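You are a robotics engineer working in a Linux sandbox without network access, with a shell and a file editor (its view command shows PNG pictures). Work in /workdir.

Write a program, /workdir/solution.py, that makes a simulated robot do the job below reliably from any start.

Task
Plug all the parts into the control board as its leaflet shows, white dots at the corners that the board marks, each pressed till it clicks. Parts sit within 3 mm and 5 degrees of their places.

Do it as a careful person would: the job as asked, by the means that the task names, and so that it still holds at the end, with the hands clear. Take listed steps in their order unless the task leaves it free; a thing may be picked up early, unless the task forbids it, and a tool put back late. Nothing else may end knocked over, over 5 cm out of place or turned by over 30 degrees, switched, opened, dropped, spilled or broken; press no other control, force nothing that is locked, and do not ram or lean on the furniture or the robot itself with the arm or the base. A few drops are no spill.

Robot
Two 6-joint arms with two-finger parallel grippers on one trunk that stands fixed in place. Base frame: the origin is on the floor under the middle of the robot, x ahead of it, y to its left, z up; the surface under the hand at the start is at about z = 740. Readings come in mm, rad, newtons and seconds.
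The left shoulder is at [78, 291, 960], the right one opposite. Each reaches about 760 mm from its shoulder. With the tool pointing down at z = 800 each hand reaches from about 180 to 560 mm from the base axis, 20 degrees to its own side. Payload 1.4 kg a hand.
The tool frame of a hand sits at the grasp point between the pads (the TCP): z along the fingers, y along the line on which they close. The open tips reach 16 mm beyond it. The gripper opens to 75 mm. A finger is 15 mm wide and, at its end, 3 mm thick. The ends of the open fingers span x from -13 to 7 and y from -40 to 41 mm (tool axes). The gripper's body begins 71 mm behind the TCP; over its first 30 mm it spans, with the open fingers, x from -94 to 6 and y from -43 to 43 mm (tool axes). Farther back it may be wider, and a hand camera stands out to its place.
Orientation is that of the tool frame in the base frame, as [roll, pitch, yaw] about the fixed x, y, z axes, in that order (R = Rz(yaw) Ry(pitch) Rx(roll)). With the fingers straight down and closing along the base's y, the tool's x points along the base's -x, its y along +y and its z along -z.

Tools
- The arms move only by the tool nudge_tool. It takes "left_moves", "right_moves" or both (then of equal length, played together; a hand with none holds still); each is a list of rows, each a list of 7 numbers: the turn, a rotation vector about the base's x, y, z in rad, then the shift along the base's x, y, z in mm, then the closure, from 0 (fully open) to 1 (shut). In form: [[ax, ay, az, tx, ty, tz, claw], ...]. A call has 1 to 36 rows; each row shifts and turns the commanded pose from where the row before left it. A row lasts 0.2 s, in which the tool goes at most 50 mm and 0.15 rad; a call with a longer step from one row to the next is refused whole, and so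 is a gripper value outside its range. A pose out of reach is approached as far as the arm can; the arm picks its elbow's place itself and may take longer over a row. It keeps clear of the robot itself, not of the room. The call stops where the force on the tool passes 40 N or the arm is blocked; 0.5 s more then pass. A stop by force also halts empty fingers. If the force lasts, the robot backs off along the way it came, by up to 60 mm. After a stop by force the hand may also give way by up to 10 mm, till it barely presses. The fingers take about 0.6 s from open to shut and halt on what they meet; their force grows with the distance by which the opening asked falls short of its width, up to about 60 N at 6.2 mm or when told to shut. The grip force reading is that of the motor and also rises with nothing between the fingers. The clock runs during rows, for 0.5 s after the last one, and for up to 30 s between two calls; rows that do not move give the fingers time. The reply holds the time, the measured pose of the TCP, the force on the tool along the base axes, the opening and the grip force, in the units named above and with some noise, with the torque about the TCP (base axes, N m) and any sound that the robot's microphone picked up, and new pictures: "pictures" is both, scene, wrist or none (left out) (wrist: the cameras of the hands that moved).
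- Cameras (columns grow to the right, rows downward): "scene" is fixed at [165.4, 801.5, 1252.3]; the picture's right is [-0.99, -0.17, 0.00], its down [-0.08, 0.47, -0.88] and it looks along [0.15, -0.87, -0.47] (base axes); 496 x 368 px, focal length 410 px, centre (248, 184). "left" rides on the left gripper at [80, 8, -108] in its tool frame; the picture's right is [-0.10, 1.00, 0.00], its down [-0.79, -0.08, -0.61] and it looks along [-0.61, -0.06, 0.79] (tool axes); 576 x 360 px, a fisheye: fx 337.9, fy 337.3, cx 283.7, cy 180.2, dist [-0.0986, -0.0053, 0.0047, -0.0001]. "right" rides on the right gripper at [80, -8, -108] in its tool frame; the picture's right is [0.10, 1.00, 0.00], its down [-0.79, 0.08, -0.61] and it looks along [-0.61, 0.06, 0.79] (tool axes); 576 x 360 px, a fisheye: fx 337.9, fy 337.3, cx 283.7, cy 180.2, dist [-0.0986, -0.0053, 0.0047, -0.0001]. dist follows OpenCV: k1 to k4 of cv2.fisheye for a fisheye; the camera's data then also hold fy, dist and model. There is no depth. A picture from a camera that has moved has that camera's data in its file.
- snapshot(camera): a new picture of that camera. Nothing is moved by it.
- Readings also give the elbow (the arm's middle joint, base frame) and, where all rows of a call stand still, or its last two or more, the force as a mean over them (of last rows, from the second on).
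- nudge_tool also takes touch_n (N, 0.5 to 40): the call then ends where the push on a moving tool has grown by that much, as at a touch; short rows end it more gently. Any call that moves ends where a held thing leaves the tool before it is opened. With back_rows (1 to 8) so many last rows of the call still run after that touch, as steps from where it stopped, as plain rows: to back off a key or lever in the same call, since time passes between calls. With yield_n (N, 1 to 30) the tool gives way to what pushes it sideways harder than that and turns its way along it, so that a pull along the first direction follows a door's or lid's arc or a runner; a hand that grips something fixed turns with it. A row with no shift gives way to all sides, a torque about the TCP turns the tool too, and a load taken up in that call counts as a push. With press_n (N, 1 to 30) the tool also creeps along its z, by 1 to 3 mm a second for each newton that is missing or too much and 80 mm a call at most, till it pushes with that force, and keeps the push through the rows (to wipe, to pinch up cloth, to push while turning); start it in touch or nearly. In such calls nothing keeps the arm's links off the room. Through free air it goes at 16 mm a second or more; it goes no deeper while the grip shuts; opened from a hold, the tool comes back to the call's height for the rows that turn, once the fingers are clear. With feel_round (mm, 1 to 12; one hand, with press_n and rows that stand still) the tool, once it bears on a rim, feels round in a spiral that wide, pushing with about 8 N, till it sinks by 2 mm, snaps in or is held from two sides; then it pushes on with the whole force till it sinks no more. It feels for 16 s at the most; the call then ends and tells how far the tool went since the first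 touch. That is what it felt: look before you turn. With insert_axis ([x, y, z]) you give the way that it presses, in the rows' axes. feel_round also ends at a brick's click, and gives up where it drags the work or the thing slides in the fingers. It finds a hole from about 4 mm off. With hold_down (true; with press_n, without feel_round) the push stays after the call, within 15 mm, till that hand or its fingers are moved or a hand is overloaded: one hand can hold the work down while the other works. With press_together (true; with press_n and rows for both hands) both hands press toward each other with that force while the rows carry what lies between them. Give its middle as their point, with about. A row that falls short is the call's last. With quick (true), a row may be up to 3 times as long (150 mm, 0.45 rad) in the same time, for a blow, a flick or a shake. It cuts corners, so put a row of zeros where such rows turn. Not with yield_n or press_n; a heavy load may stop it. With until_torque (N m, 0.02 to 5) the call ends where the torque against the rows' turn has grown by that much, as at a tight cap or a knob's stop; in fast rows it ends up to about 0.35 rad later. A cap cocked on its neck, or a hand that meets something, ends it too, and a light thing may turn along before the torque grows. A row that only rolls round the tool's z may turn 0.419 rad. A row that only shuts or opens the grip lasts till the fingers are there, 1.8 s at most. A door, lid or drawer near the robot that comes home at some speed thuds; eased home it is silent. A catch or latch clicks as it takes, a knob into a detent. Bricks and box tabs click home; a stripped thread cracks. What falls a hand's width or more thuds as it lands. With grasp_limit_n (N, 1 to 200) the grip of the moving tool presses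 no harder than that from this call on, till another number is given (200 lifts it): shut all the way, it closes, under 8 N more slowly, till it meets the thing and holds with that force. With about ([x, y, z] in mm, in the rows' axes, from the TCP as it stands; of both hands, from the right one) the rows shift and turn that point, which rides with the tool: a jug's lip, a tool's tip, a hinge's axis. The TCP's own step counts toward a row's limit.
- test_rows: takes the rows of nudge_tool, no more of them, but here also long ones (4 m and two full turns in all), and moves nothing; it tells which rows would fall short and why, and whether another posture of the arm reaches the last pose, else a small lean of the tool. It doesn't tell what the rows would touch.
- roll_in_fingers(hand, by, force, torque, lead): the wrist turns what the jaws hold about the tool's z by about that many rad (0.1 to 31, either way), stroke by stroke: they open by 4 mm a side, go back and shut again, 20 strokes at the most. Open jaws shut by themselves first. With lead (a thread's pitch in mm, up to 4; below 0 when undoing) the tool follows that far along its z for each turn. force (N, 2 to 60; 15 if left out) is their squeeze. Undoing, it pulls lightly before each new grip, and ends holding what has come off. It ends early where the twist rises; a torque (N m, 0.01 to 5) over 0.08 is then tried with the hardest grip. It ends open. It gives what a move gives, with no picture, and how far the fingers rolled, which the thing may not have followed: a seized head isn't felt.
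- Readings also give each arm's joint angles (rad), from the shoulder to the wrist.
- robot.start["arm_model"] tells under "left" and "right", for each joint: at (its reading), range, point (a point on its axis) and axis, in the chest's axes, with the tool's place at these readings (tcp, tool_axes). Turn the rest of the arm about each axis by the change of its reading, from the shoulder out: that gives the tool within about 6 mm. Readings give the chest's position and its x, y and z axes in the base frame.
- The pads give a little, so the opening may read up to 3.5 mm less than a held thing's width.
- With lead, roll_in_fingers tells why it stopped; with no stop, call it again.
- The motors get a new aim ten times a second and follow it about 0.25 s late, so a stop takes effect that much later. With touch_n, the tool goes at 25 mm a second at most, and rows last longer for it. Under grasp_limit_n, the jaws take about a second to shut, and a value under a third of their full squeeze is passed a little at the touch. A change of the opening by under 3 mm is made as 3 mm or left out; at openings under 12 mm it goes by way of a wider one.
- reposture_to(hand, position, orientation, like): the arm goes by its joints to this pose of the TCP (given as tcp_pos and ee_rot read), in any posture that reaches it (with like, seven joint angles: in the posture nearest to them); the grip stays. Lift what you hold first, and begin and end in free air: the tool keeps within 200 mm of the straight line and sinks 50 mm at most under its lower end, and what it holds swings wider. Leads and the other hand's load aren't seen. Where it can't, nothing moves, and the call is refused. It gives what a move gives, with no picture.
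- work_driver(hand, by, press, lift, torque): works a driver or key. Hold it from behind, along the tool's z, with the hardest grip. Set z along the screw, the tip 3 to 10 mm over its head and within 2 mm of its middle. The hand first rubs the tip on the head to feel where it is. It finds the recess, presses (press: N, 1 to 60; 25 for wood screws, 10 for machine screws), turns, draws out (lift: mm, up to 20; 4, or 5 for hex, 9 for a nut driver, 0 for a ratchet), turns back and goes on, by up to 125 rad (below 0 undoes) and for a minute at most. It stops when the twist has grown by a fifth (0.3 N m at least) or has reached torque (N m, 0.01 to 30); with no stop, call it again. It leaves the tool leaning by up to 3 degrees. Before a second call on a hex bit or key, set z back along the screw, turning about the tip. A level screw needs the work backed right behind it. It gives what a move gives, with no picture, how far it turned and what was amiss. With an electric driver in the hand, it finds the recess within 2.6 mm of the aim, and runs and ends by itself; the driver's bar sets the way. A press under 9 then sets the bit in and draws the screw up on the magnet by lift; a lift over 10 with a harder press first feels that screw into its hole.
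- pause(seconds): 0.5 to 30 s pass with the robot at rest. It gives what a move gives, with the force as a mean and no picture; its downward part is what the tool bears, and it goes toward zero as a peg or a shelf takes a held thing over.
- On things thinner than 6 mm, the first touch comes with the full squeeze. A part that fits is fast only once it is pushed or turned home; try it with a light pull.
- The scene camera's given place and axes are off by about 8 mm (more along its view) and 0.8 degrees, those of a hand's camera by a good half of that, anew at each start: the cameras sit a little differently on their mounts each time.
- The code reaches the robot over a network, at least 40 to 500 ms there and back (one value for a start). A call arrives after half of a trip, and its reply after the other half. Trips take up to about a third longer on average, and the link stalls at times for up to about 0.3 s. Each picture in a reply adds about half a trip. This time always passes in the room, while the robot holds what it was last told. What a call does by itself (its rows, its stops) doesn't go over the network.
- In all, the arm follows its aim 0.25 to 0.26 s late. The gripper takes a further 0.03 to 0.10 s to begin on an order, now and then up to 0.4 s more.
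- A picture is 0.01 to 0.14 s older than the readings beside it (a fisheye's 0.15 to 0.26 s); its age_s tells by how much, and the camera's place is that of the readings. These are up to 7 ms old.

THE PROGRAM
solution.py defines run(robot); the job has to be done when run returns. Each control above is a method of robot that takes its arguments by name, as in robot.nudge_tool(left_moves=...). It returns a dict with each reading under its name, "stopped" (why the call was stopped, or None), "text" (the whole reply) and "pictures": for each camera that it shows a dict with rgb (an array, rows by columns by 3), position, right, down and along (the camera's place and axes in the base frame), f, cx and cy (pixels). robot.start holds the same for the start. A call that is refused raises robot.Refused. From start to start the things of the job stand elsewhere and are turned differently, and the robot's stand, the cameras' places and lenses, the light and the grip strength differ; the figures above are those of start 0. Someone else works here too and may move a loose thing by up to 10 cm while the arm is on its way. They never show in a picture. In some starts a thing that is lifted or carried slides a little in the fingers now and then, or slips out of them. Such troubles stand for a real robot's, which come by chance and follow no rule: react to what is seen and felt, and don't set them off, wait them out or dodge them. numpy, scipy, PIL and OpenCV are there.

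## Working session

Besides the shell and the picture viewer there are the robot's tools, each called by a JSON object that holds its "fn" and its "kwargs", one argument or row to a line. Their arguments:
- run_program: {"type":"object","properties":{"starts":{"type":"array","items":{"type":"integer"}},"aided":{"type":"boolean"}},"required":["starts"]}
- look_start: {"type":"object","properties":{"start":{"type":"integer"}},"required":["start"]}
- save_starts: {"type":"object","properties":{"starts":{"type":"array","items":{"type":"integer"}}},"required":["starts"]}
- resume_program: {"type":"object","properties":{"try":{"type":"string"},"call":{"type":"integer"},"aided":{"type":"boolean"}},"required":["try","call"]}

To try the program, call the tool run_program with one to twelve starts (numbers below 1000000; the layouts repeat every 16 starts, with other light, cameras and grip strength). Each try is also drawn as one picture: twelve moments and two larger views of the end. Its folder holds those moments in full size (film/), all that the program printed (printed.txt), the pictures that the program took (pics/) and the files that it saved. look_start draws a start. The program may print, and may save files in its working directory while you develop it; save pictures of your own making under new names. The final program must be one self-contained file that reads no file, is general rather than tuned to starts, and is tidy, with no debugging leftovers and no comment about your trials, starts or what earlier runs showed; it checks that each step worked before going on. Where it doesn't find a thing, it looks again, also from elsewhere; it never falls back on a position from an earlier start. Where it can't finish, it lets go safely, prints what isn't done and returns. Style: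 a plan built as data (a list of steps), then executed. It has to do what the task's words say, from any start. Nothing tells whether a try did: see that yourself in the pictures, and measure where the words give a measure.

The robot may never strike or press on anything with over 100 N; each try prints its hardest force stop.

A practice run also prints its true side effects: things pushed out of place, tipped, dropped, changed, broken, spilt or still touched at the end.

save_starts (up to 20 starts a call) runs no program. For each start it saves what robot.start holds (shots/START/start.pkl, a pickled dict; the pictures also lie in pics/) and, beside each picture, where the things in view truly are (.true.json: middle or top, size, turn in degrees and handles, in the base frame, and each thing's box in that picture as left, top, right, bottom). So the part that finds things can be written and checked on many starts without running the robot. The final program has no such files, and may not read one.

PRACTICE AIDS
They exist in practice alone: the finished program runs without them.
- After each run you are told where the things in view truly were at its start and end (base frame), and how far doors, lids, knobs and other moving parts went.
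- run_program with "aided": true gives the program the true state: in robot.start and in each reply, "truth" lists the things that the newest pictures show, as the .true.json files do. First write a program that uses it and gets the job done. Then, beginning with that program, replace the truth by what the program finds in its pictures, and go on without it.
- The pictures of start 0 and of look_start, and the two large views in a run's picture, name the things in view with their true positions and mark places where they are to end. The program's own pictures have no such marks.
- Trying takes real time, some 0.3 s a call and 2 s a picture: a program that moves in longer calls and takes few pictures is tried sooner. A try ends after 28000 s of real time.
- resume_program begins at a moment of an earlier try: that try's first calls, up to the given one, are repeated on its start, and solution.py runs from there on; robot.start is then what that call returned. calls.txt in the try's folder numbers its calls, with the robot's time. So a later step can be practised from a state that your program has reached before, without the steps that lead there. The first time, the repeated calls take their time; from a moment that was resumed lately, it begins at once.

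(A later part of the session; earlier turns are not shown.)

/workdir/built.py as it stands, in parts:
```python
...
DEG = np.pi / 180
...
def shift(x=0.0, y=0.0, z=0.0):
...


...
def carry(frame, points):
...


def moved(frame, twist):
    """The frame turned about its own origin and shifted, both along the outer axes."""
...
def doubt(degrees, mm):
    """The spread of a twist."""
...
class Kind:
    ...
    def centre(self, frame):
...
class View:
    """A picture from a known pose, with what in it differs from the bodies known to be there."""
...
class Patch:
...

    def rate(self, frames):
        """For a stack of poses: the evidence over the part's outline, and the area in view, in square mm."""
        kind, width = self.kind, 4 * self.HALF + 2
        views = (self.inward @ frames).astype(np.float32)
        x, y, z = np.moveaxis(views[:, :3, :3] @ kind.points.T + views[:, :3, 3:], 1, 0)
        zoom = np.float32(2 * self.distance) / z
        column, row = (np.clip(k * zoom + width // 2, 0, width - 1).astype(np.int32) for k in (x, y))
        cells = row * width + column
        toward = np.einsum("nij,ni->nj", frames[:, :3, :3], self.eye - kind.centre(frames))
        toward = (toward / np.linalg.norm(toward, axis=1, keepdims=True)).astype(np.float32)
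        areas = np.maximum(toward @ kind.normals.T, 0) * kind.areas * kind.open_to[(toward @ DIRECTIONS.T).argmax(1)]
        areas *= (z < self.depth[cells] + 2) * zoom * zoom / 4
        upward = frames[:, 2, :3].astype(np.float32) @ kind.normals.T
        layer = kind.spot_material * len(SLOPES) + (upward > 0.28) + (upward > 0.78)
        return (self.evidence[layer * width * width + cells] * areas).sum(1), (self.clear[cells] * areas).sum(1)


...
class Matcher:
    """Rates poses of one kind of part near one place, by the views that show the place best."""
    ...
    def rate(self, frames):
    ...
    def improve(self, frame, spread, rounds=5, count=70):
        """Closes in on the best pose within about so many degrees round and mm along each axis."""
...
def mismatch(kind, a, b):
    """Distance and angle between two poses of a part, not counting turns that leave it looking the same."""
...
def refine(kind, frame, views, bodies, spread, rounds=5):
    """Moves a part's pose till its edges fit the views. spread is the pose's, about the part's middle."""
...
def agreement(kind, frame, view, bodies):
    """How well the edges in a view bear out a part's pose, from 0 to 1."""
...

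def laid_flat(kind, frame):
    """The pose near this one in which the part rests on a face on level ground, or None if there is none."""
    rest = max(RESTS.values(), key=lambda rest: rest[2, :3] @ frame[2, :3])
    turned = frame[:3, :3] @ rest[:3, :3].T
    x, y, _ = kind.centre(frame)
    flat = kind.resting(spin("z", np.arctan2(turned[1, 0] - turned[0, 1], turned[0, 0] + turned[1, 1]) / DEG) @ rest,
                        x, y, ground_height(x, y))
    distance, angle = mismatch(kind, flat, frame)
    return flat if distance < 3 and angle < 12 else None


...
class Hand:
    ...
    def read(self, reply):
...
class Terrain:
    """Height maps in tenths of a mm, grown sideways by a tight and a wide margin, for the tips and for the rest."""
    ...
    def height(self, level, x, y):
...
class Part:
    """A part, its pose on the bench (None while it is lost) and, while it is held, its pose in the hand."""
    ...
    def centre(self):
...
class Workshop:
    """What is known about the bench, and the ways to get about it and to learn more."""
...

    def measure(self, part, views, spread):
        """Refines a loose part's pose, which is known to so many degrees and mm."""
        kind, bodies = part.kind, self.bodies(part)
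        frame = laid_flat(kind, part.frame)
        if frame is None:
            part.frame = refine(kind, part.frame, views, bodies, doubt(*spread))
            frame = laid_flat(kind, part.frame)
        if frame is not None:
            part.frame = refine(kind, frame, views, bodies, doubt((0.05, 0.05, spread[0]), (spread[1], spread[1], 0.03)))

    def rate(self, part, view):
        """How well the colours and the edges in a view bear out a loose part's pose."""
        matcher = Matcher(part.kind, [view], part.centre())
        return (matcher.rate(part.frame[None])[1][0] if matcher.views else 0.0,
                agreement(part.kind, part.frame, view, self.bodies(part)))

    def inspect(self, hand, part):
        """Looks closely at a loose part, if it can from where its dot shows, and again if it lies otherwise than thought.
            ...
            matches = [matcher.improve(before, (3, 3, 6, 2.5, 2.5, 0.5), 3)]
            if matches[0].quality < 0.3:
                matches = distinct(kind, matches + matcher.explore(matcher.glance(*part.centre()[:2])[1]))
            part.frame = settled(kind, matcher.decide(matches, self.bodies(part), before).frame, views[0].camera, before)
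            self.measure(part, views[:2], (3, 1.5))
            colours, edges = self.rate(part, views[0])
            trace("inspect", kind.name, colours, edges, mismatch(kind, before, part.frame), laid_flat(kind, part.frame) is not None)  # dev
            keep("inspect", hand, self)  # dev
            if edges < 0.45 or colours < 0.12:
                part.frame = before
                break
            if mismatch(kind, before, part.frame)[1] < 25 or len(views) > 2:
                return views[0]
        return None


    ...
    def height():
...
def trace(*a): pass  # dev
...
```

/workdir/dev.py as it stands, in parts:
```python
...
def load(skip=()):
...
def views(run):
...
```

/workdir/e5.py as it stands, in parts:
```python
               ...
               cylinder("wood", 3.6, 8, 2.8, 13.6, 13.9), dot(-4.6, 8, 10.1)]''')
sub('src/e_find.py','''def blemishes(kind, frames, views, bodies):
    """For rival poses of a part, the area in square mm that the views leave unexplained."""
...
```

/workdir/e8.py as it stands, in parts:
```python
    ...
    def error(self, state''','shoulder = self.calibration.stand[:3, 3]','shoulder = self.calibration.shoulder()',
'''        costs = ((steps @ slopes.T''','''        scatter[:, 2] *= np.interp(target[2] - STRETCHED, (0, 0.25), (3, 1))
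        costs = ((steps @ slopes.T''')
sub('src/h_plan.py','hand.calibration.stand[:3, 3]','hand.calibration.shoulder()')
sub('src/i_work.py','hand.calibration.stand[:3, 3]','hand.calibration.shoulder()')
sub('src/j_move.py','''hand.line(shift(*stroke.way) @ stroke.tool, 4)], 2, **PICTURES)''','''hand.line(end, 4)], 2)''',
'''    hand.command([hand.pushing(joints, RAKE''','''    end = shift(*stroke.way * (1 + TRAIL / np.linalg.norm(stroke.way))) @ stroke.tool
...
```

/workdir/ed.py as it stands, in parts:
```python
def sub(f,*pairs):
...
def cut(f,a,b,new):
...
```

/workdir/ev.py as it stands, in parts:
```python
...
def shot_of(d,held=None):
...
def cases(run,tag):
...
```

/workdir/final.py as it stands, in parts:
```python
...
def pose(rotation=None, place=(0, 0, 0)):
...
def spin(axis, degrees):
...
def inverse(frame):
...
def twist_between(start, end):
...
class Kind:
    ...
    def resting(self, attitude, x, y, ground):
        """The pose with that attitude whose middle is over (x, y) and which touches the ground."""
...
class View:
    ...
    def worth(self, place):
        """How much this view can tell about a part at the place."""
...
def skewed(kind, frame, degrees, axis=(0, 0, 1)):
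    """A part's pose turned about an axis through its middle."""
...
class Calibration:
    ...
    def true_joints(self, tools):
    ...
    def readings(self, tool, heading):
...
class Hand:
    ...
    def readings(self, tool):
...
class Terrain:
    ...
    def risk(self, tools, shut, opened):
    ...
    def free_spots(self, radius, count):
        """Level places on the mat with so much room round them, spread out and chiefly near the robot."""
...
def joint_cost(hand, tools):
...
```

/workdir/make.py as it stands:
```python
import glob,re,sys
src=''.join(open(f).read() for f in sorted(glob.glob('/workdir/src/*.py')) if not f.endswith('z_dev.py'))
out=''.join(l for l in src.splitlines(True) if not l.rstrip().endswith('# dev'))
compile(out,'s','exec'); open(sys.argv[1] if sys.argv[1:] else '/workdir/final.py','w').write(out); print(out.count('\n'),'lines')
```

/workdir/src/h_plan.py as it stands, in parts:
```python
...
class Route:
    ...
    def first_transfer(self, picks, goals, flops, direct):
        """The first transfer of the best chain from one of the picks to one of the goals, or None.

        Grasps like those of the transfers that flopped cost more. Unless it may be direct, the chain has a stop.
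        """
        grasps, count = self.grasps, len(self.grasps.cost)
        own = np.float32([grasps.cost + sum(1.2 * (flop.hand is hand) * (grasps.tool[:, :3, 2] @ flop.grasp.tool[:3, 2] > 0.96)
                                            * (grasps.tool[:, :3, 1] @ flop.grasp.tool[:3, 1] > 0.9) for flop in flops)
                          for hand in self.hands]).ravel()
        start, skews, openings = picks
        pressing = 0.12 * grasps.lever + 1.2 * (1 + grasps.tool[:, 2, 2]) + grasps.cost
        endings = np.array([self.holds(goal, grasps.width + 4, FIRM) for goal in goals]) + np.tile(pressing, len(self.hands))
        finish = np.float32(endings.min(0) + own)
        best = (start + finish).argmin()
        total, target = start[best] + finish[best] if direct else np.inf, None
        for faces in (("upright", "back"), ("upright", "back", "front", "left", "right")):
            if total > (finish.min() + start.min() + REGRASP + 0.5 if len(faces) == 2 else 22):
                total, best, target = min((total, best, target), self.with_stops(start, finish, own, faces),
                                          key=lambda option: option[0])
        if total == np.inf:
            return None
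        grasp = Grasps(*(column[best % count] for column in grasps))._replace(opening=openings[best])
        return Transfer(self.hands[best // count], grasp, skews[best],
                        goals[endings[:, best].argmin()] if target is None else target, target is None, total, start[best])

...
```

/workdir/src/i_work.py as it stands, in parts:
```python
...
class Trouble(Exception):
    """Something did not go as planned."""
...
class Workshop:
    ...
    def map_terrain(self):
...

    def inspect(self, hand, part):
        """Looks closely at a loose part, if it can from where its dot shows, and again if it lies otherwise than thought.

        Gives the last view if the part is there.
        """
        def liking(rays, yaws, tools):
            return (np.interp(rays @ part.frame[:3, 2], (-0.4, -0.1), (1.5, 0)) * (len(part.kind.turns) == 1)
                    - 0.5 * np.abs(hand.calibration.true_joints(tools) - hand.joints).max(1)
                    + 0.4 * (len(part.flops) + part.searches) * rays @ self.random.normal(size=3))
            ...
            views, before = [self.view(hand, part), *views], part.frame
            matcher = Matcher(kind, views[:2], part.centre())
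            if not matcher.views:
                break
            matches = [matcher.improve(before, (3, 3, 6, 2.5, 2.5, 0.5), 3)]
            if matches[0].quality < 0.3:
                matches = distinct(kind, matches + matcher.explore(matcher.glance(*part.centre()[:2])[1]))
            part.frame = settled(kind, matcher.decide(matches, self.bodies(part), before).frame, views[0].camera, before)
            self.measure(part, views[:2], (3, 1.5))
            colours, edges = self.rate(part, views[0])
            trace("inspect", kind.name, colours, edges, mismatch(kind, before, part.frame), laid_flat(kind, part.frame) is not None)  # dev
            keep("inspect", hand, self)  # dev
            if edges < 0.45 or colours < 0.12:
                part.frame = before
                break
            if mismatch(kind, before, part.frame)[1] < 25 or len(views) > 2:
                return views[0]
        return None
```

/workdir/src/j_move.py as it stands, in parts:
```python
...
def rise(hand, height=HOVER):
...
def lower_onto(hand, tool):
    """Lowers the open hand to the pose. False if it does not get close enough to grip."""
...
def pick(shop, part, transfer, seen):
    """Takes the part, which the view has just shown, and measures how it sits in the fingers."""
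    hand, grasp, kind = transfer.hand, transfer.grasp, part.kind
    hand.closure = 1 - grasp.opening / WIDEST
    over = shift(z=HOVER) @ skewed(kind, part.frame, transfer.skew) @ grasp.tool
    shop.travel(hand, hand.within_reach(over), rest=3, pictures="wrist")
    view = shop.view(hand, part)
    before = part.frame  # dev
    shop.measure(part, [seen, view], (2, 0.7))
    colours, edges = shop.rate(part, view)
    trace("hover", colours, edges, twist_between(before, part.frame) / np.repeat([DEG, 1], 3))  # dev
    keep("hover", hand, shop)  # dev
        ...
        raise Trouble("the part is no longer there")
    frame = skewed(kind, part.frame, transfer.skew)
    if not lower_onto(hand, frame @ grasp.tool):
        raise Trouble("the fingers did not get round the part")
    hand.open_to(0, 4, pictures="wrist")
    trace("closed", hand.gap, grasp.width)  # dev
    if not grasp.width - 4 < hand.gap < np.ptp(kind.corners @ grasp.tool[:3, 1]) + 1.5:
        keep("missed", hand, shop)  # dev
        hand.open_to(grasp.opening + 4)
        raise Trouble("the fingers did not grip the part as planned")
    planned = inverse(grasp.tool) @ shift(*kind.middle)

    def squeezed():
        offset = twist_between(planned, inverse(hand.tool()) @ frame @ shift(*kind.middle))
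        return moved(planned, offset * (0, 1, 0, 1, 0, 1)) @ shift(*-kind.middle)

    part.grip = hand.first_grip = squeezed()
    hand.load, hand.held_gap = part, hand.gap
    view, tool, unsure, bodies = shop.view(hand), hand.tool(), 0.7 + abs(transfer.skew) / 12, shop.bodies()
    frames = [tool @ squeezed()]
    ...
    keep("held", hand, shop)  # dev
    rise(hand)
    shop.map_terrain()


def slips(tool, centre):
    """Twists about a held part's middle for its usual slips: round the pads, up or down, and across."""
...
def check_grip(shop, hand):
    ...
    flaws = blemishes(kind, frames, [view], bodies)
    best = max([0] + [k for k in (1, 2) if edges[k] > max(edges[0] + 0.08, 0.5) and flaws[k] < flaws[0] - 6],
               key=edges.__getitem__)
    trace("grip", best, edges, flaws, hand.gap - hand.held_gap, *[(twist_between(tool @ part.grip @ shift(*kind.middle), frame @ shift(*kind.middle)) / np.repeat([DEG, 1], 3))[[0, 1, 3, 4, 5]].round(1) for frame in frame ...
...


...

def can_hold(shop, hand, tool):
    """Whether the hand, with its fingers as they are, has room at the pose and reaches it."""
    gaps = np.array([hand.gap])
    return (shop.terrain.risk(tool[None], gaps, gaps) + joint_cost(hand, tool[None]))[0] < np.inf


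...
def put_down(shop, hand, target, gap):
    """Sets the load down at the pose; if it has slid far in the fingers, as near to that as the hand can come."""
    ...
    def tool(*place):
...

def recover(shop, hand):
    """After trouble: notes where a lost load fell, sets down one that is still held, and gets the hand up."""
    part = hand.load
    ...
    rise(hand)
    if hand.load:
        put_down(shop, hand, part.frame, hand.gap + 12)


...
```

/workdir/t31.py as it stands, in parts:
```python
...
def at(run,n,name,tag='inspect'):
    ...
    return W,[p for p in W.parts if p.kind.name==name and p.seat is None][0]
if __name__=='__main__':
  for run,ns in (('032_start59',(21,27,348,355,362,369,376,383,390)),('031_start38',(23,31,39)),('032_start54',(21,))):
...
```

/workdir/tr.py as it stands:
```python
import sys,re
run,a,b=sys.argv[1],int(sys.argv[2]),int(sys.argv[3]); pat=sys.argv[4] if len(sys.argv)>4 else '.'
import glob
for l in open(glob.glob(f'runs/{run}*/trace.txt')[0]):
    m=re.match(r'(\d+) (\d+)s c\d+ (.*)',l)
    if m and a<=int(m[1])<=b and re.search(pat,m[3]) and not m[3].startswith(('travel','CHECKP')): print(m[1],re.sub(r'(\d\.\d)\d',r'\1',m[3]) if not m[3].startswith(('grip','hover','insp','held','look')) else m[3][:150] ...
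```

View /workdir/v/a.png

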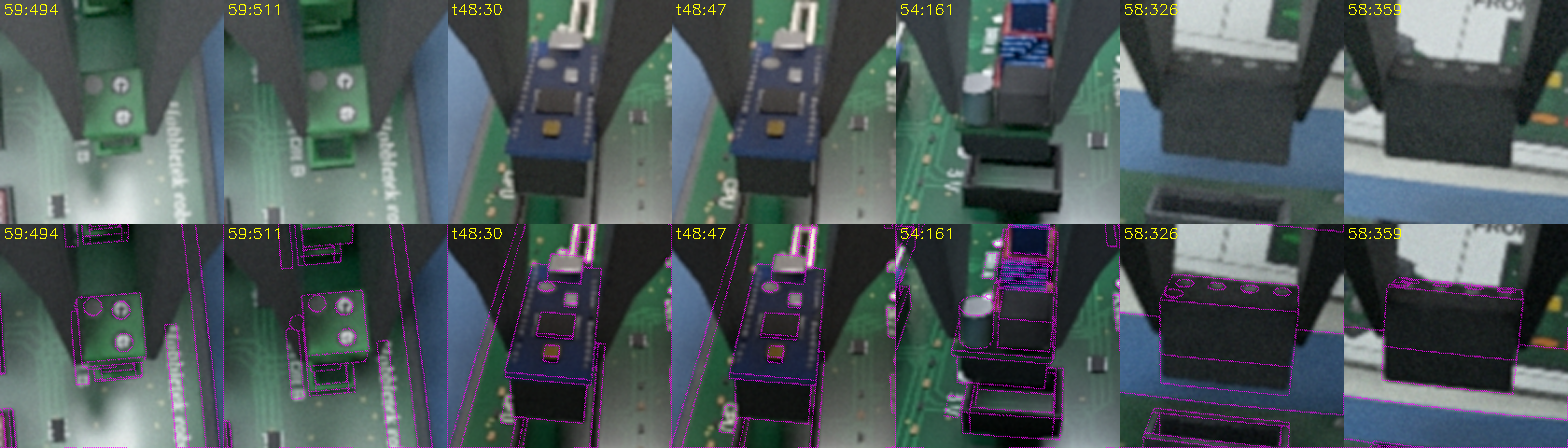

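```bash
cd /workdir; cat > t33.py <<'E'
# accepted slides and what followed
import glob,re,sys,pickle,numpy as np
for f in sorted(glob.glob('runs/02[37]_*/trace.txt')+glob.glob('runs/03[2-9]_*/trace.txt')):
    L=open(f).read().splitlines(); name=''
    for i,l in enumerate(L):
        w=l.replace('[',' ').replace(']',' ').split()
        if len(w)<5: continue
        if w[3]=='PLAN': k=w[5] in('fuse','terminal'); name=w[4][:3]+(w[5][0] if k else ' '); pitch=float(w[10+k]); fin=w[6+k]
        if w[3]=='grip' and w[4]!='0':
            v=list(map(float,w[5:])); b=int(w[4]); tw=v[8+5*b:13+5*b]
            nxt=''
            for m in L[i+1:i+60]:
                u=m.replace('[',' ').replace(']',' ').split()
                if u[3]=='pressed' and u[6]=='True': nxt='!'
                if u[3] in('after','put'): nxt+=f' {u[3]} {float(u[9]):.1f}'; break
            print(f[5:16],w[0],name,f'p{pitch:.0f}',b,f'e {v[0]:.2f}>{v[b]:.2f} f {v[3]:.0f}>{v[3+b]:.0f}',tw,nxt)
E
python3 t33.py | cut -c1-130
```

```text
023_start16 112 dri  p60 2 e 0.74>0.83 f 301>264 [8.7, -0.0, 0.1, -1.5, -1.1]  put -1.6
023_start16 286 rel  p25 1 e 0.63>0.83 f 183>175 [1.9, -0.3, -0.2, -0.5, 0.6]  put -0.0
023_start16 595 gret p-40 2 e 0.48>0.68 f 186>130 [-27.9, -0.1, 0.0, -3.9, -8.5]  put 16.2
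023_start28 67 dri  p-40 1 e 0.51>0.61 f 149>140 [1.5, 0.3, 0.4, 0.3, -4.7]  put -0.5
023_start28 514 oraf p-45 1 e 0.75>0.83 f 142>130 [9.2, 0.0, 0.1, 2.2, 0.7]  put 2.6
023_start30 259 dri  p-0 1 e 0.58>0.77 f 161>152 [-3.7, -3.7, 0.3, -0.2, 1.4]  put -0.6
023_start30 273 dri  p-0 2 e 0.53>0.63 f 164>156 [2.7, -1.7, 0.3, 0.3, 1.0]  put 1.9
023_start30 306 reg  p-0 2 e 0.65>0.77 f 117>104 [-4.0, 2.2, -0.1, -0.6, -0.7]  put -0.2
023_start31 240 gret p-15 1 e 0.58>0.79 f 167>130 [-0.1, -1.2, 0.4, 0.1, 6.1]  put -0.5
023_start31 316 gret p5 2 e 0.67>0.87 f 192>171 [-13.9, -3.6, -0.1, 0.8, 0.1]  put 2.0
027_start19 45 dri  p-5 2 e 0.58>0.69 f 221>210 [3.8, -4.6, 2.0, 1.1, -1.4]  put 1.4
027_start19 56 dri  p-40 1 e 0.54>0.73 f 185>149 [4.9, 8.6, -0.2, 0.1, -2.6]  put 3.8
027_start19 364 gret p20 2 e 0.66>0.81 f 189>176 [-9.6, -5.5, 1.3, -1.9, 2.9]  put 3.2
027_start22 74 dri  p-40 1 e 0.65>0.87 f 237>196 [-0.1, 0.1, 0.1, 1.0, -2.7] ! after -0.3
027_start22 155 reg  p20 2 e 0.70>0.79 f 172>141 [5.4, 0.3, 0.0, 1.8, -0.4] ! after 0.7
027_start22 314 orat p25 2 e 0.22>0.57 f 390>255 [-11.8, 20.5, -1.9, -1.3, 5.8]  put 6.6
027_start22 396 gret p45 2 e 0.67>0.91 f 157>150 [7.5, -4.2, 0.8, 1.1, 0.1]  put 1.8
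027_start22 469 redf p45 2 e 0.51>0.70 f 222>183 [-0.1, 1.2, -0.9, 1.8, 0.9]  put 0.9
027_start25 45 dri  p-15 2 e 0.69>0.78 f 139>115 [2.0, -8.2, -0.5, 0.1, -1.6]  put -0.1
027_start25 224 gret p25 1 e 0.71>0.86 f 366>308 [-8.8, -2.0, -0.0, -0.1, -0.2]  put 2.4
027_start25 318 gret p35 2 e 0.68>0.93 f 184>153 [-6.1, -3.1, -0.0, -0.0, 0.8]  put 2.3
027_start26 26 rec  p45 1 e 0.28>0.64 f 520>316 [-0.8, -0.0, 0.4, -1.1, 3.0]  put 2.7
027_start26 66 dri  p-40 1 e 0.55>0.75 f 202>160 [0.7, -1.5, -0.4, -0.2, -4.6]  put 0.0
027_start27 135 reg  p-5 2 e 0.52>0.74 f 115>90 [5.6, 10.5, 0.1, 0.1, 0.2]  put -0.5
027_start27 157 reg  p-40 2 e 0.53>0.77 f 146>132 [8.5, -0.1, -0.0, -0.7, 2.4] ! after -1.1
032_start48 277 rel  p25 1 e 0.72>0.87 f 165>156 [2.4, -0.4, -0.1, -0.5, 0.3]  put 0.4
032_start48 438 gret p5 2 e 0.59>0.77 f 211>184 [-16.5, -0.3, 0.0, 0.3, 1.1]  put 2.2
032_start48 476 gret p5 2 e 0.73>0.82 f 204>178 [-14.5, 0.0, 0.1, 0.4, 0.5]  put 1.2
032_start48 643 kno  p-35 2 e 0.79>0.88 f 155>137 [0.4, -1.2, -0.4, 0.1, -4.6] ! after -0.6
032_start51 90 dri  p10 2 e 0.39>0.68 f 175>149 [-12.2, -12.3, -0.7, 0.8, 4.1]  put 7.5
032_start51 99 dri  p10 1 e 0.33>0.56 f 166>160 [0.1, -7.0, -0.2, -0.0, 1.7]  put 0.9
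032_start51 111 dri  p10 2 e 0.38>0.63 f 172>162 [-6.0, -6.5, 0.1, 0.0, 2.0]  put 1.9
032_start51 121 dri  p-35 1 e 0.64>0.87 f 174>136 [6.1, -0.1, -0.2, -0.1, -2.0] ! after -0.7
032_start51 443 gret p40 2 e 0.63>0.94 f 158>131 [-13.3, -7.6, 1.1, -2.0, -0.8]  put 3.8
032_start51 553 gref p35 2 e 0.34>0.82 f 233>134 [-2.1, -0.6, -0.3, 1.1, 1.6]  put 0.2
032_start54 40 gret p40 1 e 0.30>0.87 f 187>165 [3.9, -3.7, 0.1, 0.1, 0.6]  put 1.5
032_start54 314 reg  p-5 1 e 0.52>0.68 f 92>67 [-0.0, 2.3, -0.3, -0.0, 2.1]  put 2.9
032_start54 485 orat p30 1 e 0.70>0.83 f 188>160 [0.1, 2.8, 1.7, 0.0, -0.6] ! after -0.0
032_start54 517 gret p-15 2 e 0.49>0.61 f 153>147 [-0.7, -0.0, -0.1, 1.7, -2.8]  after -3.7
032_start58 136 dri  p-40 1 e 0.50>0.78 f 188>151 [-0.3, 0.3, -1.1, -0.6, -2.5]  put -0.9
032_start58 338 gret p30 1 e 0.72>0.82 f 234>149 [-0.3, 13.8, -0.1, -0.1, 0.8]  after 9.8
032_start58 467 gret p5 2 e 0.62>0.76 f 190>160 [-11.9, -11.7, 1.4, -1.5, 3.3]  put 6.4
032_start58 509 gret p30 2 e 0.36>0.93 f 211>162 [-15.8, -15.5, -0.2, 0.1, -1.8]  put 5.7
032_start59 68 dri  p-15 1 e 0.56>0.85 f 222>110 [-6.6, 11.8, -1.1, -0.8, -4.5]  put -2.0
032_start59 98 dri  p40 2 e 0.67>0.78 f 229>196 [4.8, -2.7, -0.5, -1.4, 1.6]  put 0.8
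032_start59 196 reg  p-40 1 e 0.68>0.76 f 81>68 [1.8, -6.4, 0.2, -0.2, -1.8]  put 2.6
032_start59 494 gret p-25 2 e 0.57>0.65 f 142>133 [-6.0, 0.1, 0.0, 0.0, -6.3]  after 1.1
032_start59 540 gret p-25 2 e 0.49>0.66 f 134>121 [-8.2, 0.1, 0.1, -0.5, -3.9]  after 3.8
032_start59 588 gret p-25 2 e 0.50>0.66 f 124>114 [-7.7, 0.0, -0.0, -0.2, -5.8]  after -1.6
032_start59 655 gret p-25 2 e 0.49>0.64 f 141>132 [-7.3, -0.0, -0.0, -0.0, -6.3]  after 0.6
032_start59 830 kno  p-35 2 e 0.76>0.87 f 140>115 [-2.3, 4.0, -0.6, -0.3, -6.6] ! after 0.6
```

```bash
cd /workdir; for f in runs/020_*/trace.txt runs/023_*/trace.txt runs/027_*/trace.txt runs/032_*/trace.txt; do echo -n "${f:5:11}: "; grep -E "SEARCH .* 1$|no longer there|slipped" $f | awk '{printf "%s %s %s; ", $1,$5,($4=="SEARCH"?"S":$7$8)}' | cut -c1-150; echo; done; cat > t34.py <<'E'
import glob,numpy as np
rows=[]
for f in sorted(glob.glob('runs/02[37]_*/trace.txt')+glob.glob('runs/03[1-9]_*/trace.txt')):
    L=[l.replace('[',' ').replace(']',' ').split() for l in open(f)]
    for i,w in enumerate(L):
        if len(w)>4 and w[3]=='inspect':
            k=w[5] in('fuse','terminal'); c,e=float(w[5+k]),float(w[6+k])
            if c<0.22 or e<0.56: print(f[5:16],w[0],w[4],c,e,w[7+k:],'|',L[i+1][3])
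E
python3 t34.py | tr -d "',"
```

```text
020_start17: 
020_start18: 21 processor S; 302 relay S; 557 green S; 571 the isno; 592 the isno; 596 the isno; 600 the isno; 

020_start21: 78 driver S; 363 red S; 

020_start23: 60 driver S; 

020_start24: 153 receiver S; 

023_start16: 
023_start28: 
023_start29: 
023_start30: 212 the slippedout; 249 driver S; 600 orange S; 644 green S; 

023_start31: 
027_start19: 
027_start22: 272 orange S; 429 red S; 498 orange S; 

027_start25: 76 driver S; 

027_start26: 104 the isno; 107 driver S; 126 the isno; 132 the isno; 150 the isno; 180 the isno; 

027_start27: 293 orange S; 

032_start48: 326 grey S; 

032_start51: 82 the isno; 

032_start54: 27 orange S; 287 regulator S; 

032_start58: 
032_start59: 133 regulator S; 

023_start29 91 driver 0.48 0.48 [1.20 0.20 True] | PLAN
023_start30 253 driver 0.21 0.84 [1.21 6.26 False] | PLAN
023_start31 21 processor 0.2 0.85 [0.24 1.19 False] | PLAN
027_start22 97 driver 0.44 0.53 [0.34 1.01 True] | PLAN
027_start22 306 orange 0.3 0.55 [3.91 174.63 False] | travel
027_start22 307 orange 0.3 0.54 [0.66 0.35 False] | PLAN
027_start25 76 driver -0.15 0.56 [19.32 168.23 False] | SEARCH
027_start26 92 driver 0.19 0.78 [0.92 2.84 True] | PLAN
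027_start26 98 driver 0.21 0.82 [1.97 1.72 True] | PLAN
027_start26 106 driver 0.27 0.47 [19.23 139.15 False] | travel
027_start26 107 driver 0.02 0.35 [12.42 22.33 False] | SEARCH
027_start26 125 driver 0.21 0.79 [0.86 3.13 True] | PLAN
027_start26 131 driver 0.2 0.76 [0.38 0.89 True] | PLAN
027_start26 134 driver 0.22 0.4 [18.52 179.70 False] | SEARCH
027_start26 161 driver 0.02 0.05 [19.87 110.82 False] | SEARCH
027_start27 99 driver 0.33 0.51 [1.65 12.39 True] | PLAN
027_start27 129 regulator 0.21 0.72 [0.87 8.28 True] | PLAN
031_start42 21 green 0.14 0.28 [22.90 155.96 False] | SEARCH
032_start48 326 grey 0.34 0.41 [4.45 90.01 True] | SEARCH
032_start48 330 grey 0.39 0.38 [2.19 3.47 True] | SEARCH
032_start48 361 grey 0.41 0.55 [0.37 3.62 True] | PLAN
032_start48 635 knob 0.2 0.85 [1.34 4.92 False] | PLAN
032_start54 27 orange 0.1 0.59 [10.75 53.10 False] | SEARCH
032_start54 287 regulator 0.21 0.41 [15.69 177.73 False] | SEARCH
032_start54 293 regulator -0.48 0.44 [9.24 6.75 False] | SEARCH
032_start54 309 regulator 0.12 0.66 [0.94 10.25 True] | PLAN
032_start54 454 orange 0.17 0.84 [0.79 2.78 True] | PLAN
032_start59 133 regulator 0.1 0.67 [0.86 8.38 True] | SEARCH
032_start59 138 regulator 0.02 0.55 [7.94 115.00 False] | SEARCH
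032_start59 153 regulator 0.11 0.69 [0.93 9.06 True] | SEARCH
032_start59 169 regulator 0.1 0.66 [1.33 9.08 True] | SEARCH
032_start59 174 regulator 0.01 0.38 [21.47 85.43 False] | SEARCH
032_start59 189 regulator 0.13 0.68 [0.90 8.51 True] | PLAN
```

```bash
cd /workdir; cat > e1.py <<'E'
from ed import *
sub('src/e_find.py','''def laid_flat(kind, frame):
    """The pose near this one in which the part rests on a face on level ground, or None if there is none."""
''','''def laid_flat(kind, frame, leeway=1):
    """The pose near this one in which the part rests on a face on level ground, or None if there is none."""
''','return flat if distance < 3 and angle < 12 else None','return flat if distance < 3 * leeway and angle < 12 * leeway else None')
cut('src/i_work.py','    def measure(self','    def rate(self','''    def measure(self, part, views, spread):
        """Refines a loose part's pose, which is known to so many degrees and mm. With nothing to lean on, it lies flat."""
        kind, bodies = part.kind, self.bodies(part)
        alone = np.ptp(Terrain(bodies).height(1, *carry(part.frame, kind.points).T[:2])) < 2
        flat = laid_flat(kind, part.frame, 3 if alone else 1)
        if flat is None:
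            part.frame = refine(kind, part.frame, views, bodies, doubt(*spread))
            flat = laid_flat(kind, part.frame)
        if flat is not None:
            matcher, (angle, distance) = Matcher(kind, views, kind.centre(flat)), spread
            starts = [flat] + [matcher.improve(flat, (0, 0, angle, distance, distance, 0), 4).frame for _ in matcher.views[:1]]
            frames = [refine(kind, start, views, bodies, doubt((0.05, 0.05, angle), (distance, distance, 0.03)))
                      for start in starts]
            part.frame = max(frames, key=lambda frame: sum(agreement(kind, frame, view, bodies) for view in views))

''')
sub('src/i_work.py','if edges < 0.45 or colours < 0.12:','if edges < 0.45 or colours < max(0.05, 0.72 - edges):')
E
cp built.py built_old.py; python3 e1.py; python3 dev.py; cat > t35.py <<'E'
# replay inspect offline with a perturbed prior
import sys,importlib,time
from ev import *
import built,built_old
def replay(B,kind,before,bodies,d):
    W=B.Workshop.__new__(B.Workshop); part=B.Part(kind); part.frame=before; W.parts=[part]; W.random=np.random.default_rng(0)
    view=View(shot_of(d),d['cam'],bodies); n=[0]
    def watch(*a): n[0]+=1; return n[0]<3
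    W.watch=watch; W.view=lambda *a:view; W.bodies=lambda p=None:bodies; W.map_terrain=lambda:None
    out=[]; B.trace=lambda *a:out.append((a[2],a[3],part.frame)); ok=W.inspect(None,part); return ok is not None,*out[-1]
if __name__=='__main__':
  rng=np.random.default_rng(1); tot=[]
  for run in sys.argv[1:]:
    for n,kind,frame,bodies,d in cases(run,'inspect'):
        if n%3 and not(run=='032_start48' and n in(318,326,330,361)): continue
        before=moved(frame@shift(*kind.middle),np.r_[0,0,rng.normal()*8*DEG,rng.normal(size=2)*4,0])@shift(*-kind.middle)
        R=[replay(B,kind,before,bodies,d) for B in (built_old,built)]; tot.append([r[2] for r in R]+[r[0] for r in R])
        if abs(R[0][2]-R[1][2])>0.04 or not R[1][0] or R[1][2]<0.65: print(run[-2:],n,kind.name,*[f'| {r[0]} c{r[1]:.2f} e{r[2]:.2f} {np.round(mismatch(kind,frame,r[3]),1)} {laid_flat(kind,r[3]) is not None}' for r in R])
  print(len(tot),np.mean(tot,0))
E
(python3 t35.py 032_start48 032_start59 > o1.txt 2>&1 &  python3 t35.py 032_start54 032_start58 032_start51 > o2.txt 2>&1; wait); cat o1.txt o2.txt
```

```text
48 318 grey terminal | True c0.43 e0.75 [0.8 0.2] False | True c0.57 e0.65 [ 6.2 10.3] True
48 326 grey terminal | False c0.48 e0.24 [ 5.  64.7] False | False c0.38 e0.37 [11.5 90. ] True
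48 330 grey terminal | False c0.40 e0.38 [0.1 0.3] True | True c0.44 e0.50 [2.2 2.7] True
48 361 grey terminal | True c0.41 e0.53 [0.1 0.8] True | True c0.43 e0.65 [1.2 2.6] True
59 138 regulator | False c0.03 e0.57 [13.6  5.2] False | False c-0.14 e0.41 [14.6 31.9] True
59 174 regulator | False c0.09 e0.39 [0.8 9.3] False | False c0.09 e0.39 [0.8 9.3] False
59 390 orange terminal | True c0.47 e0.76 [0.  0.1] False | False c0.18 e0.46 [ 4.2 21.8] True
42 [0.77 0.76 0.88 0.9 ]
54 27 orange terminal | False c-0.03 e0.52 [ 2.6 21.6] False | False c-0.03 e0.52 [ 2.6 21.6] False
51 81 driver | True c0.34 e0.72 [0.7 0.4] False | False c0.29 e0.34 [ 2.3 19.1] True
51 84 driver | True c0.43 e0.80 [1.2 7. ] False | False c0.28 e0.32 [ 2.1 21.2] True
48 [0.82 0.8  0.98 0.94]
```

```bash
cd /workdir; cat > e1.py <<'E'
from ed import *
cut('src/i_work.py','    def measure(self','    def inspect(self','''    def measure(self, part, views, spread):
        """Refines a loose part's pose, which is known to so many degrees and mm, and rates it by the first view.

        The part is taken to lie flat unless it plainly leans.
        """
        kind, bodies, frames, (angle, distance) = part.kind, self.bodies(part), [], spread
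        matcher = Matcher(kind, views[:1], part.centre())
        if not matcher.views:
            return 0.0, 0.0
        if laid_flat(kind, part.frame) is None:
            part.frame = refine(kind, part.frame, views, bodies, doubt(angle, distance))
            frames.append(part.frame)
        flat, leaning = laid_flat(kind, part.frame, 3), len(frames)
        if flat is not None:
            frames += [refine(kind, start, views, bodies, doubt((0.05, 0.05, angle), (distance, distance, 0.03)))
                       for start in (flat, matcher.improve(flat, (0, 0, angle, distance, distance, 0), 4).frame)]
        ratings = np.c_[matcher.rate(np.array(frames))[1], [agreement(kind, frame, views[0], bodies) for frame in frames]]
        best = (ratings.sum(1) - 0.1 * (np.arange(len(frames)) < leaning)).argmax()
        part.frame = frames[best]
        return ratings[best]

''')
sub('src/i_work.py','''            self.measure(part, views[:2], (3, 1.5))
            colours, edges = self.rate(part, views[0])
''','''            colours, edges = self.measure(part, views[:2], (3, 1.5))
''')
sub('src/j_move.py','''    view = shop.view(hand, part)
    before = part.frame  # dev
    shop.measure(part, [seen, view], (2, 0.7))
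    colours, edges = shop.rate(part, view)
''','''    before = part.frame  # dev
    colours, edges = shop.measure(part, [shop.view(hand, part), seen], (2, 0.7))
''','''if edges[k] > max(edges[0] + 0.08, 0.5) and flaws[k] < flaws[0] - 6],
               key=edges.__getitem__)''','''if edges[k] > max(edges[0] + 0.08, 0.5)
                      and flaws[k] < flaws[0] - (6 if edges[k] > 0.72 else 16)], key=edges.__getitem__)''')
sub('src/h_plan.py','sum(1.2 * (flop.hand is hand)','sum(2.0 * (flop.hand is hand)')
E
python3 e1.py; python3 dev.py; grep -n "\.rate(" src/i_work.py src/j_move.py; (python3 t35.py 032_start48 032_start59 027_start22 027_start19 > o1.txt 2>&1 &  python3 t35.py 032_start54 032_start58 032_start51 027_start25 > o2.txt 2>&1; wait); cat o1.txt o2.txt
```

```text
src/i_work.py:223:        ratings = np.c_[matcher.rate(np.array(frames))[1], [agreement(kind, frame, views[0], bodies) for frame in frames]]
48 318 grey terminal | True c0.43 e0.75 [0.8 0.2] False | True c0.56 e0.65 [ 6.3 10.3] True
48 326 grey terminal | False c0.48 e0.24 [ 5.  64.7] False | False c0.38 e0.37 [11.7 90. ] True
48 330 grey terminal | False c0.40 e0.38 [0.1 0.3] True | True c0.44 e0.50 [2.2 2.9] True
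48 361 grey terminal | True c0.41 e0.53 [0.1 0.8] True | True c0.43 e0.65 [1.2 2.5] True
59 138 regulator | False c0.03 e0.57 [13.6  5.2] False | False c0.03 e0.57 [13.6  5.2] False
59 174 regulator | False c0.09 e0.39 [0.8 9.3] False | False c0.09 e0.39 [0.8 9.3] False
70 [0.78 0.79 0.93 0.96]
54 27 orange terminal | False c-0.03 e0.52 [ 2.6 21.6] False | False c-0.02 e0.52 [ 2.6 21.6] False
60 [0.83 0.83 0.98 0.98]
```

```bash
cd /workdir; grep -h " hover 0.00 " runs/0[23]*/trace.txt | head -5; python3 tr.py 032_start58 33 68 'inspect|PLAN|TROUBLE|put|closed|hover|held|down' | cut -c1-130;  python3 tr.py 032_start51 72 92 'inspect|PLAN|TROUBLE|put|closed|hover|held|down' | cut -c1-130; python3 tr.py 032_start48 86 104 'inspect|PLAN|TROUBLE|put|closed|hover|held|down' | cut -c1-130; python3 tr.py 032_start54 572 586 'inspect|PLAN|TROUBLE|put|closed|hover|held|down' | cut -c1-130; cat fp.py
```

```text
271 1007s c201 hover 0.00 0.95 [0.01 -0.00 -0.24 -0.08 0.09 -0.01]
34 inspect receiver 0.37 0.89 [11.31 16.62] True
35 inspect receiver 0.31 0.91 [0.30 0.12] True
35 PLAN receiver right False 8.4 x 40.0 40.0 -16 [0.0 4.5 27.2] [88.8 -22.9 10.1]
36 hover 0.32 0.87 [0.00 0.01 0.00 0.05 -0.15 -0.00]
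37 down [-3.5 2.3 -2.0]
38 down [-3.0 1.0 -2.1]
39 down [2.1 0.3 1.2]
40 down [0.6 0.1 0.4]
41 closed 32.8 30.0
42 TROUBLE the fingers did not grip the part as planned
44 inspect receiver 0.32 0.91 [0.26 0.56] True
44 PLAN receiver right False 9.6 x 40.0 40.0 -16 [0.0 4.5 27.2] [88.9 -23.3 10.1]
45 hover 0.35 0.87 [0.00 0.00 0.05 -0.03 -0.16 0.00]
46 down [0.5 0.6 -0.8]
47 closed 32.8 30.0
48 TROUBLE the fingers did not grip the part as planned
50 inspect receiver 0.33 0.91 [0.66 0.88] True
50 PLAN receiver right False 10.7 x 40.0 40.0 -16 [0.0 4.5 27.2] [88.8 -22.8 10.1]
51 hover 0.34 0.88 [0.00 0.00 -0.03 -0.01 -0.08 0.00]
52 down [-0.9 0.6 -1.1]
53 closed 32.8 30.0
54 TROUBLE the fingers did not grip the part as planned
56 inspect receiver 0.34 0.92 [1.76 0.24] True
56 PLAN receiver right False 9.9 x 45.0 45.0 0 [0.0 6.0 26.7] [90.3 -22.0 10.1]
57 hover 0.35 0.87 [0.00 0.01 -0.30 -0.20 0.07 0.02]
58 down [-1.7 1.7 -1.6]
59 down [-1.6 1.5 -0.2]
60 down [-1.2 0.7 -0.3]
61 closed 28.8 30.0
61 held True 0.76 0.84 [0.07 0.06 -0.09 1.42 0.85 0.14]
64 put [0.5 -0.8 -0.2 4.2 1.6 1.4]
68 inspect driver 0.29 0.81 [0.97 1.88] True
74 put [-0.6 -0.3 0.6 1.1 0.4 4.1]
77 inspect driver 0.39 0.72 [9.11 16.92] False
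77 PLAN driver right False 7.9 x 1.4 -10.0 0 [0.0 -7.5 5.0] [-131.0 -63.3 13.6]
78 hover 0.40 0.59 [-0.88 -1.66 -0.97 0.38 0.73 -1.41]
79 down [-0.0 -6.6 -18.4]
79 TROUBLE the fingers did not get round the part
81 inspect driver 0.34 0.72 [1.31 3.85] False
81 PLAN driver right False 7.9 x 44.6 30.0 0 [0.0 -8.3 10.6] [-131.6 -62.1 12.9]
82 hover 0.29 0.27 [1.25 2.49 1.80 0.50 1.45 -2.52]
82 TROUBLE the part is no longer there
84 inspect driver 0.38 0.75 [1.55 5.13] False
84 PLAN driver right False 8.0 x 29.1 10.0 0 [0.0 -7.9 6.3] [-131.0 -61.2 12.1]
85 hover 0.43 0.60 [2.65 0.66 2.47 0.56 1.53 -1.61]
86 down [-2.0 1.0 -1.2]
87 down [-0.0 1.5 -0.1]
88 closed 15.8 17.0
88 held False 0.40 0.38 [0.02 -0.03 0.04 -0.32 -0.15 -0.01]
91 put [-12.0 -12.2 -0.0 -1.1 1.5 7.5]
90 inspect driver 0.23 0.81 [9.09 8.34] False
90 PLAN driver left False 15.7 z -21.2 -15.0 -32 [-1.2 16.2 11.0] [-201.2 285.6 -5.8]
91 hover 0.18 0.71 [0.80 0.43 0.06 -0.45 0.59 0.66]
92 down [-0.0 0.6 -0.2]
93 closed 24.0 22.0
94 TROUBLE the fingers did not grip the part as planned
96 inspect driver 0.24 0.76 [12.93 4.83] False
96 PLAN driver left False 9.0 x -29.7 -30.0 0 [0.0 15.9 3.5] [-202.3 286.6 7.9]
97 hover 0.16 0.85 [0.17 0.61 0.44 -0.25 0.27 -1.43]
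98 down [-0.9 1.7 -0.9]
99 closed 15.6 17.0
99 held True 0.82 0.81 [-0.12 -0.01 0.29 -0.08 -0.08 -0.01]
102 put [0.0 -0.3 -0.3 -0.1 -0.9 4.6]
573 inspect orange fuse 0.36 0.83 [3.60 14.58] True
573 PLAN orange fuse right False 8.8 z 4.9 5.0 0 [14.4 -1.2 15.0] [-195.7 -242.0 -3.5]
574 hover 0.38 0.73 [-0.01 0.00 0.62 0.47 -0.16 -0.00]
575 down [-0.7 0.2 -1.9]
576 down [0.7 -0.6 -0.6]
577 closed 18.3 30.0
578 TROUBLE the fingers did not grip the part as planned
580 inspect orange fuse 0.34 0.71 [3.93 0.74] True
580 PLAN orange fuse right False 9.5 z -20.0 -20.0 0 [14.2 -1.1 15.0] [-194.6 -246.0 -3.5]
581 hover 0.26 0.75 [0.00 0.00 -0.41 -0.22 -0.70 0.00]
582 down [0.2 0.9 -2.9]
583 down [-0.8 0.7 -1.3]
584 down [-0.6 0.8 -0.7]
585 closed 28.8 30.0
585 held True 0.74 0.76 [0.07 0.40 0.42 -0.08 -0.44 -0.05]
import sys,glob
for run in sys.argv[1:]:
  for f in sorted(glob.glob(f'runs/{run}*/trace.txt')):
    rep=open(f.replace('trace','replies')).read().split('\n#')
    for l in open(f):
        w=l.replace('[',' ').replace(']',' ').split()
        if len(w)<4: continue
        t=w[3]
        if t=='PLAN':
            k=1 if w[5] in('fuse','terminal') else 0; n0=int(w[0])
            line=f'{f[9:17]} {w[0]:>3} {w[4][:3]}{w[5][0]*k} {w[5+k][0]} {w[8+k]} p{float(w[9+k]):.0f} sk{w[11+k]} at({float(w[-3]):.0f},{float(w[-2]):.0f},{float(w[-1]):.0f})'; ds=[]
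        if t=='hover': line+=f' h{w[4]},{w[5]}'
        if t=='down': ds.append('('+','.join(w[4:7])+')')
        if t=='closed': ds.append(f'gap {w[4]}/{w[5]}')
        if t=='TROUBLE' and 'fingers did' in l: print(line,' '.join(ds[:1]+ds[1:][-2:]),'CLIP'*any('out of reach' in r for r in rep[n0:int(w[0])]))
```

```bash
cd /workdir; cat > e1.py <<'E'
from ed import *
sub('src/i_work.py','''        matcher = Matcher(kind, views[:1], part.centre())
        if not matcher.views:
            return 0.0, 0.0
''','''        matcher = Matcher(kind, views[:1] if views[0].worth(part.centre()) > 0.05 else views, part.centre())
        if not matcher.views:
            return 0.0, 0.0
''')
sub('src/j_move.py','''    frame = skewed(kind, part.frame, transfer.skew)
    if not lower_onto(hand, frame @ grasp.tool):
''','''    stages = [skewed(kind, part.frame, transfer.skew * share) for share in (1, 0.6, 0.3, 0)]
    aim = stages[0] @ grasp.tool
    if not lower_onto(hand, aim):
''','''    if not grasp.width - 4 < hand.gap < np.ptp(kind.corners @ grasp.tool[:3, 1]) + 1.5:
''','''    fits = [grasp.width - 4 < hand.gap < np.ptp(carry(stage, kind.corners) @ aim[:3, 1]) + 1.5 for stage in stages]
    if not any(fits):
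''','''    planned = inverse(grasp.tool) @ shift(*kind.middle)

    def squeezed():
        offset = twist_between(planned, inverse(hand.tool()) @ frame @ shift(*kind.middle))
''','''    centred = stages[fits.index(True)] @ shift(*kind.middle)

    def squeezed():
        planned = inverse(aim) @ centred
        offset = twist_between(planned, inverse(hand.tool()) @ centred)
''','''    hand.load, hand.held_gap = part, hand.gap
''','''    hand.load, hand.held_gap = part, hand.gap if fits[0] else grasp.width - 1
''','''    rise(hand)
    shop.map_terrain()
''','''    rise(hand)
    shop.map_terrain()
    if not fits[0]:
        raise Trouble("the part is held by its corners")
''','''def can_hold(shop, hand, tool):
    """Whether the hand, with its fingers as they are, has room at the pose and reaches it."""
    gaps = np.array([hand.gap])
    return (shop.terrain.risk(tool[None], gaps, gaps) + joint_cost(hand, tool[None]))[0] < np.inf
''','''def holding_costs(shop, hand, tools):
    """For each pose, how hard it is for the hand, with its fingers as they are, to reach it and to find room there."""
    gaps = np.full(len(tools), hand.gap)
    return shop.terrain.risk(tools, gaps, gaps) + joint_cost(hand, tools)


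def can_hold(shop, hand, tool):
    return holding_costs(shop, hand, tool[None])[0] < np.inf
''','''    flat = laid_flat(kind, part.frame)
    part.frame = part.frame if flat is None else flat
''','''    flat = laid_flat(kind, part.frame, 3)
    part.frame = part.frame if flat is None else flat
''','''    if hand.load:
        put_down(shop, hand, part.frame, hand.gap + 12)
''','''    if hand.load:
        put_down(shop, hand, safe_place(shop, hand), hand.gap + 12)
''','''def recover(shop, hand):
''','''def safe_place(shop, hand):
    """A pose for the load on a free spot of the mat, as it lay before but for its yaw; else the one that it had."""
    part, yaws = hand.load, np.arange(-180, 180, 20)
    frames = [part.kind.resting(spin("z", yaw) @ pose(part.frame[:3, :3]), *spot, 0)
              for spot in shop.terrain.free_spots(25, 8) for yaw in yaws]
    tools = np.array([part.frame] + frames) @ inverse(hand.first_grip)
    costs = holding_costs(shop, hand, tools) + np.abs(hand.calibration.true_joints(tools)[:, 3:]).sum(1) / 3
    return frames[costs[1:].argmin()] if costs[1:].min(initial=np.inf) < costs[0] + 3 else part.frame


def recover(shop, hand):
''')
E
python3 e1.py; python3 dev.py; python3 make.py; sed -n '/^def pick(/,/^def slips/p' final.py; cat > t36.py <<'E'
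from t31 import *
for run,n,name in (('032_start54',274,'regulator'),('032_start59',530,'green terminal'),('032_start48',64,'processor')):
    import glob
    n=min((int(f[-13:-9]) for f in glob.glob(f'runs/{run}/keep/*_grip.pkl')),key=lambda k:abs(k-n))
    W,part=at(run,n,name,'grip'); d=pickle.load(open(f'runs/{run}/keep/{n:04d}_grip.pkl','rb'))
    i=[k for k,p in enumerate(d['parts']) if p[2] is not None][0]; part=W.parts[i]; part.grip=d['parts'][i][2]
    h=[h for h in W.hands if h.side==d['side']][0]; h.load=part; h.first_grip=part.grip; h.gap=d['gap']; W.map_terrain()
    f=safe_place(W,h); print(part.centre().round(),part.kind.centre(f).round(),(h.readings(f@inverse(part.grip))/DEG).round())
E
python3 t36.py
```

```text
2282 lines
def pick(shop, part, transfer, seen):
    """Takes the part, which the view has just shown, and measures how it sits in the fingers."""
    hand, grasp, kind = transfer.hand, transfer.grasp, part.kind
    hand.closure = 1 - grasp.opening / WIDEST
    over = shift(z=HOVER) @ skewed(kind, part.frame, transfer.skew) @ grasp.tool
    shop.travel(hand, hand.within_reach(over), rest=3, pictures="wrist")
    colours, edges = shop.measure(part, [shop.view(hand, part), seen], (2, 0.7))
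    if edges < (0.33 if colours > 0 else 0.45):
        raise Trouble("the part is no longer there")
    stages = [skewed(kind, part.frame, transfer.skew * share) for share in (1, 0.6, 0.3, 0)]
    aim = stages[0] @ grasp.tool
    if not lower_onto(hand, aim):
        raise Trouble("the fingers did not get round the part")
    hand.open_to(0, 4, pictures="wrist")
    fits = [grasp.width - 4 < hand.gap < np.ptp(carry(stage, kind.corners) @ aim[:3, 1]) + 1.5 for stage in stages]
    if not any(fits):
        hand.open_to(grasp.opening + 4)
        raise Trouble("the fingers did not grip the part as planned")
    centred = stages[fits.index(True)] @ shift(*kind.middle)

    def squeezed():
        planned = inverse(aim) @ centred
        offset = twist_between(planned, inverse(hand.tool()) @ centred)
        return moved(planned, offset * (0, 1, 0, 1, 0, 1)) @ shift(*-kind.middle)

    part.grip = hand.first_grip = squeezed()
    hand.load, hand.held_gap = part, hand.gap if fits[0] else grasp.width - 1
    view, tool, unsure, bodies = shop.view(hand), hand.tool(), 0.7 + abs(transfer.skew) / 12, shop.bodies()
    frames = [tool @ squeezed()]
    frames.append(refine(kind, frames[0], [view], bodies, doubt((0.3, 0.3, 1), (unsure, unsure, 0.08)), 5))
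    expected, measured = (agreement(kind, frame, view, bodies) for frame in frames)
    believed = measured > 0.5 and (mismatch(kind, *frames)[0] < 3 * unsure or measured > expected + 0.2)
    part.frame = frames[int(believed)]
    part.grip = hand.first_grip = inverse(tool) @ part.frame
    rise(hand)
    shop.map_terrain()
    if not fits[0]:
        raise Trouble("the part is held by its corners")


def slips(tool, centre):
[-192.  276.    6.] [-145. -265.   13.] [ 20.  24. 133.   7. -30.  -3.]
[-121.    0.   11.] [-140.  210.   11.] [-12.  52.  83.  65.   0.   3.]
[128. -71.   9.] [-130.   25.   10.] [ 59.  34. 108.  13.   4.  -5.]
```

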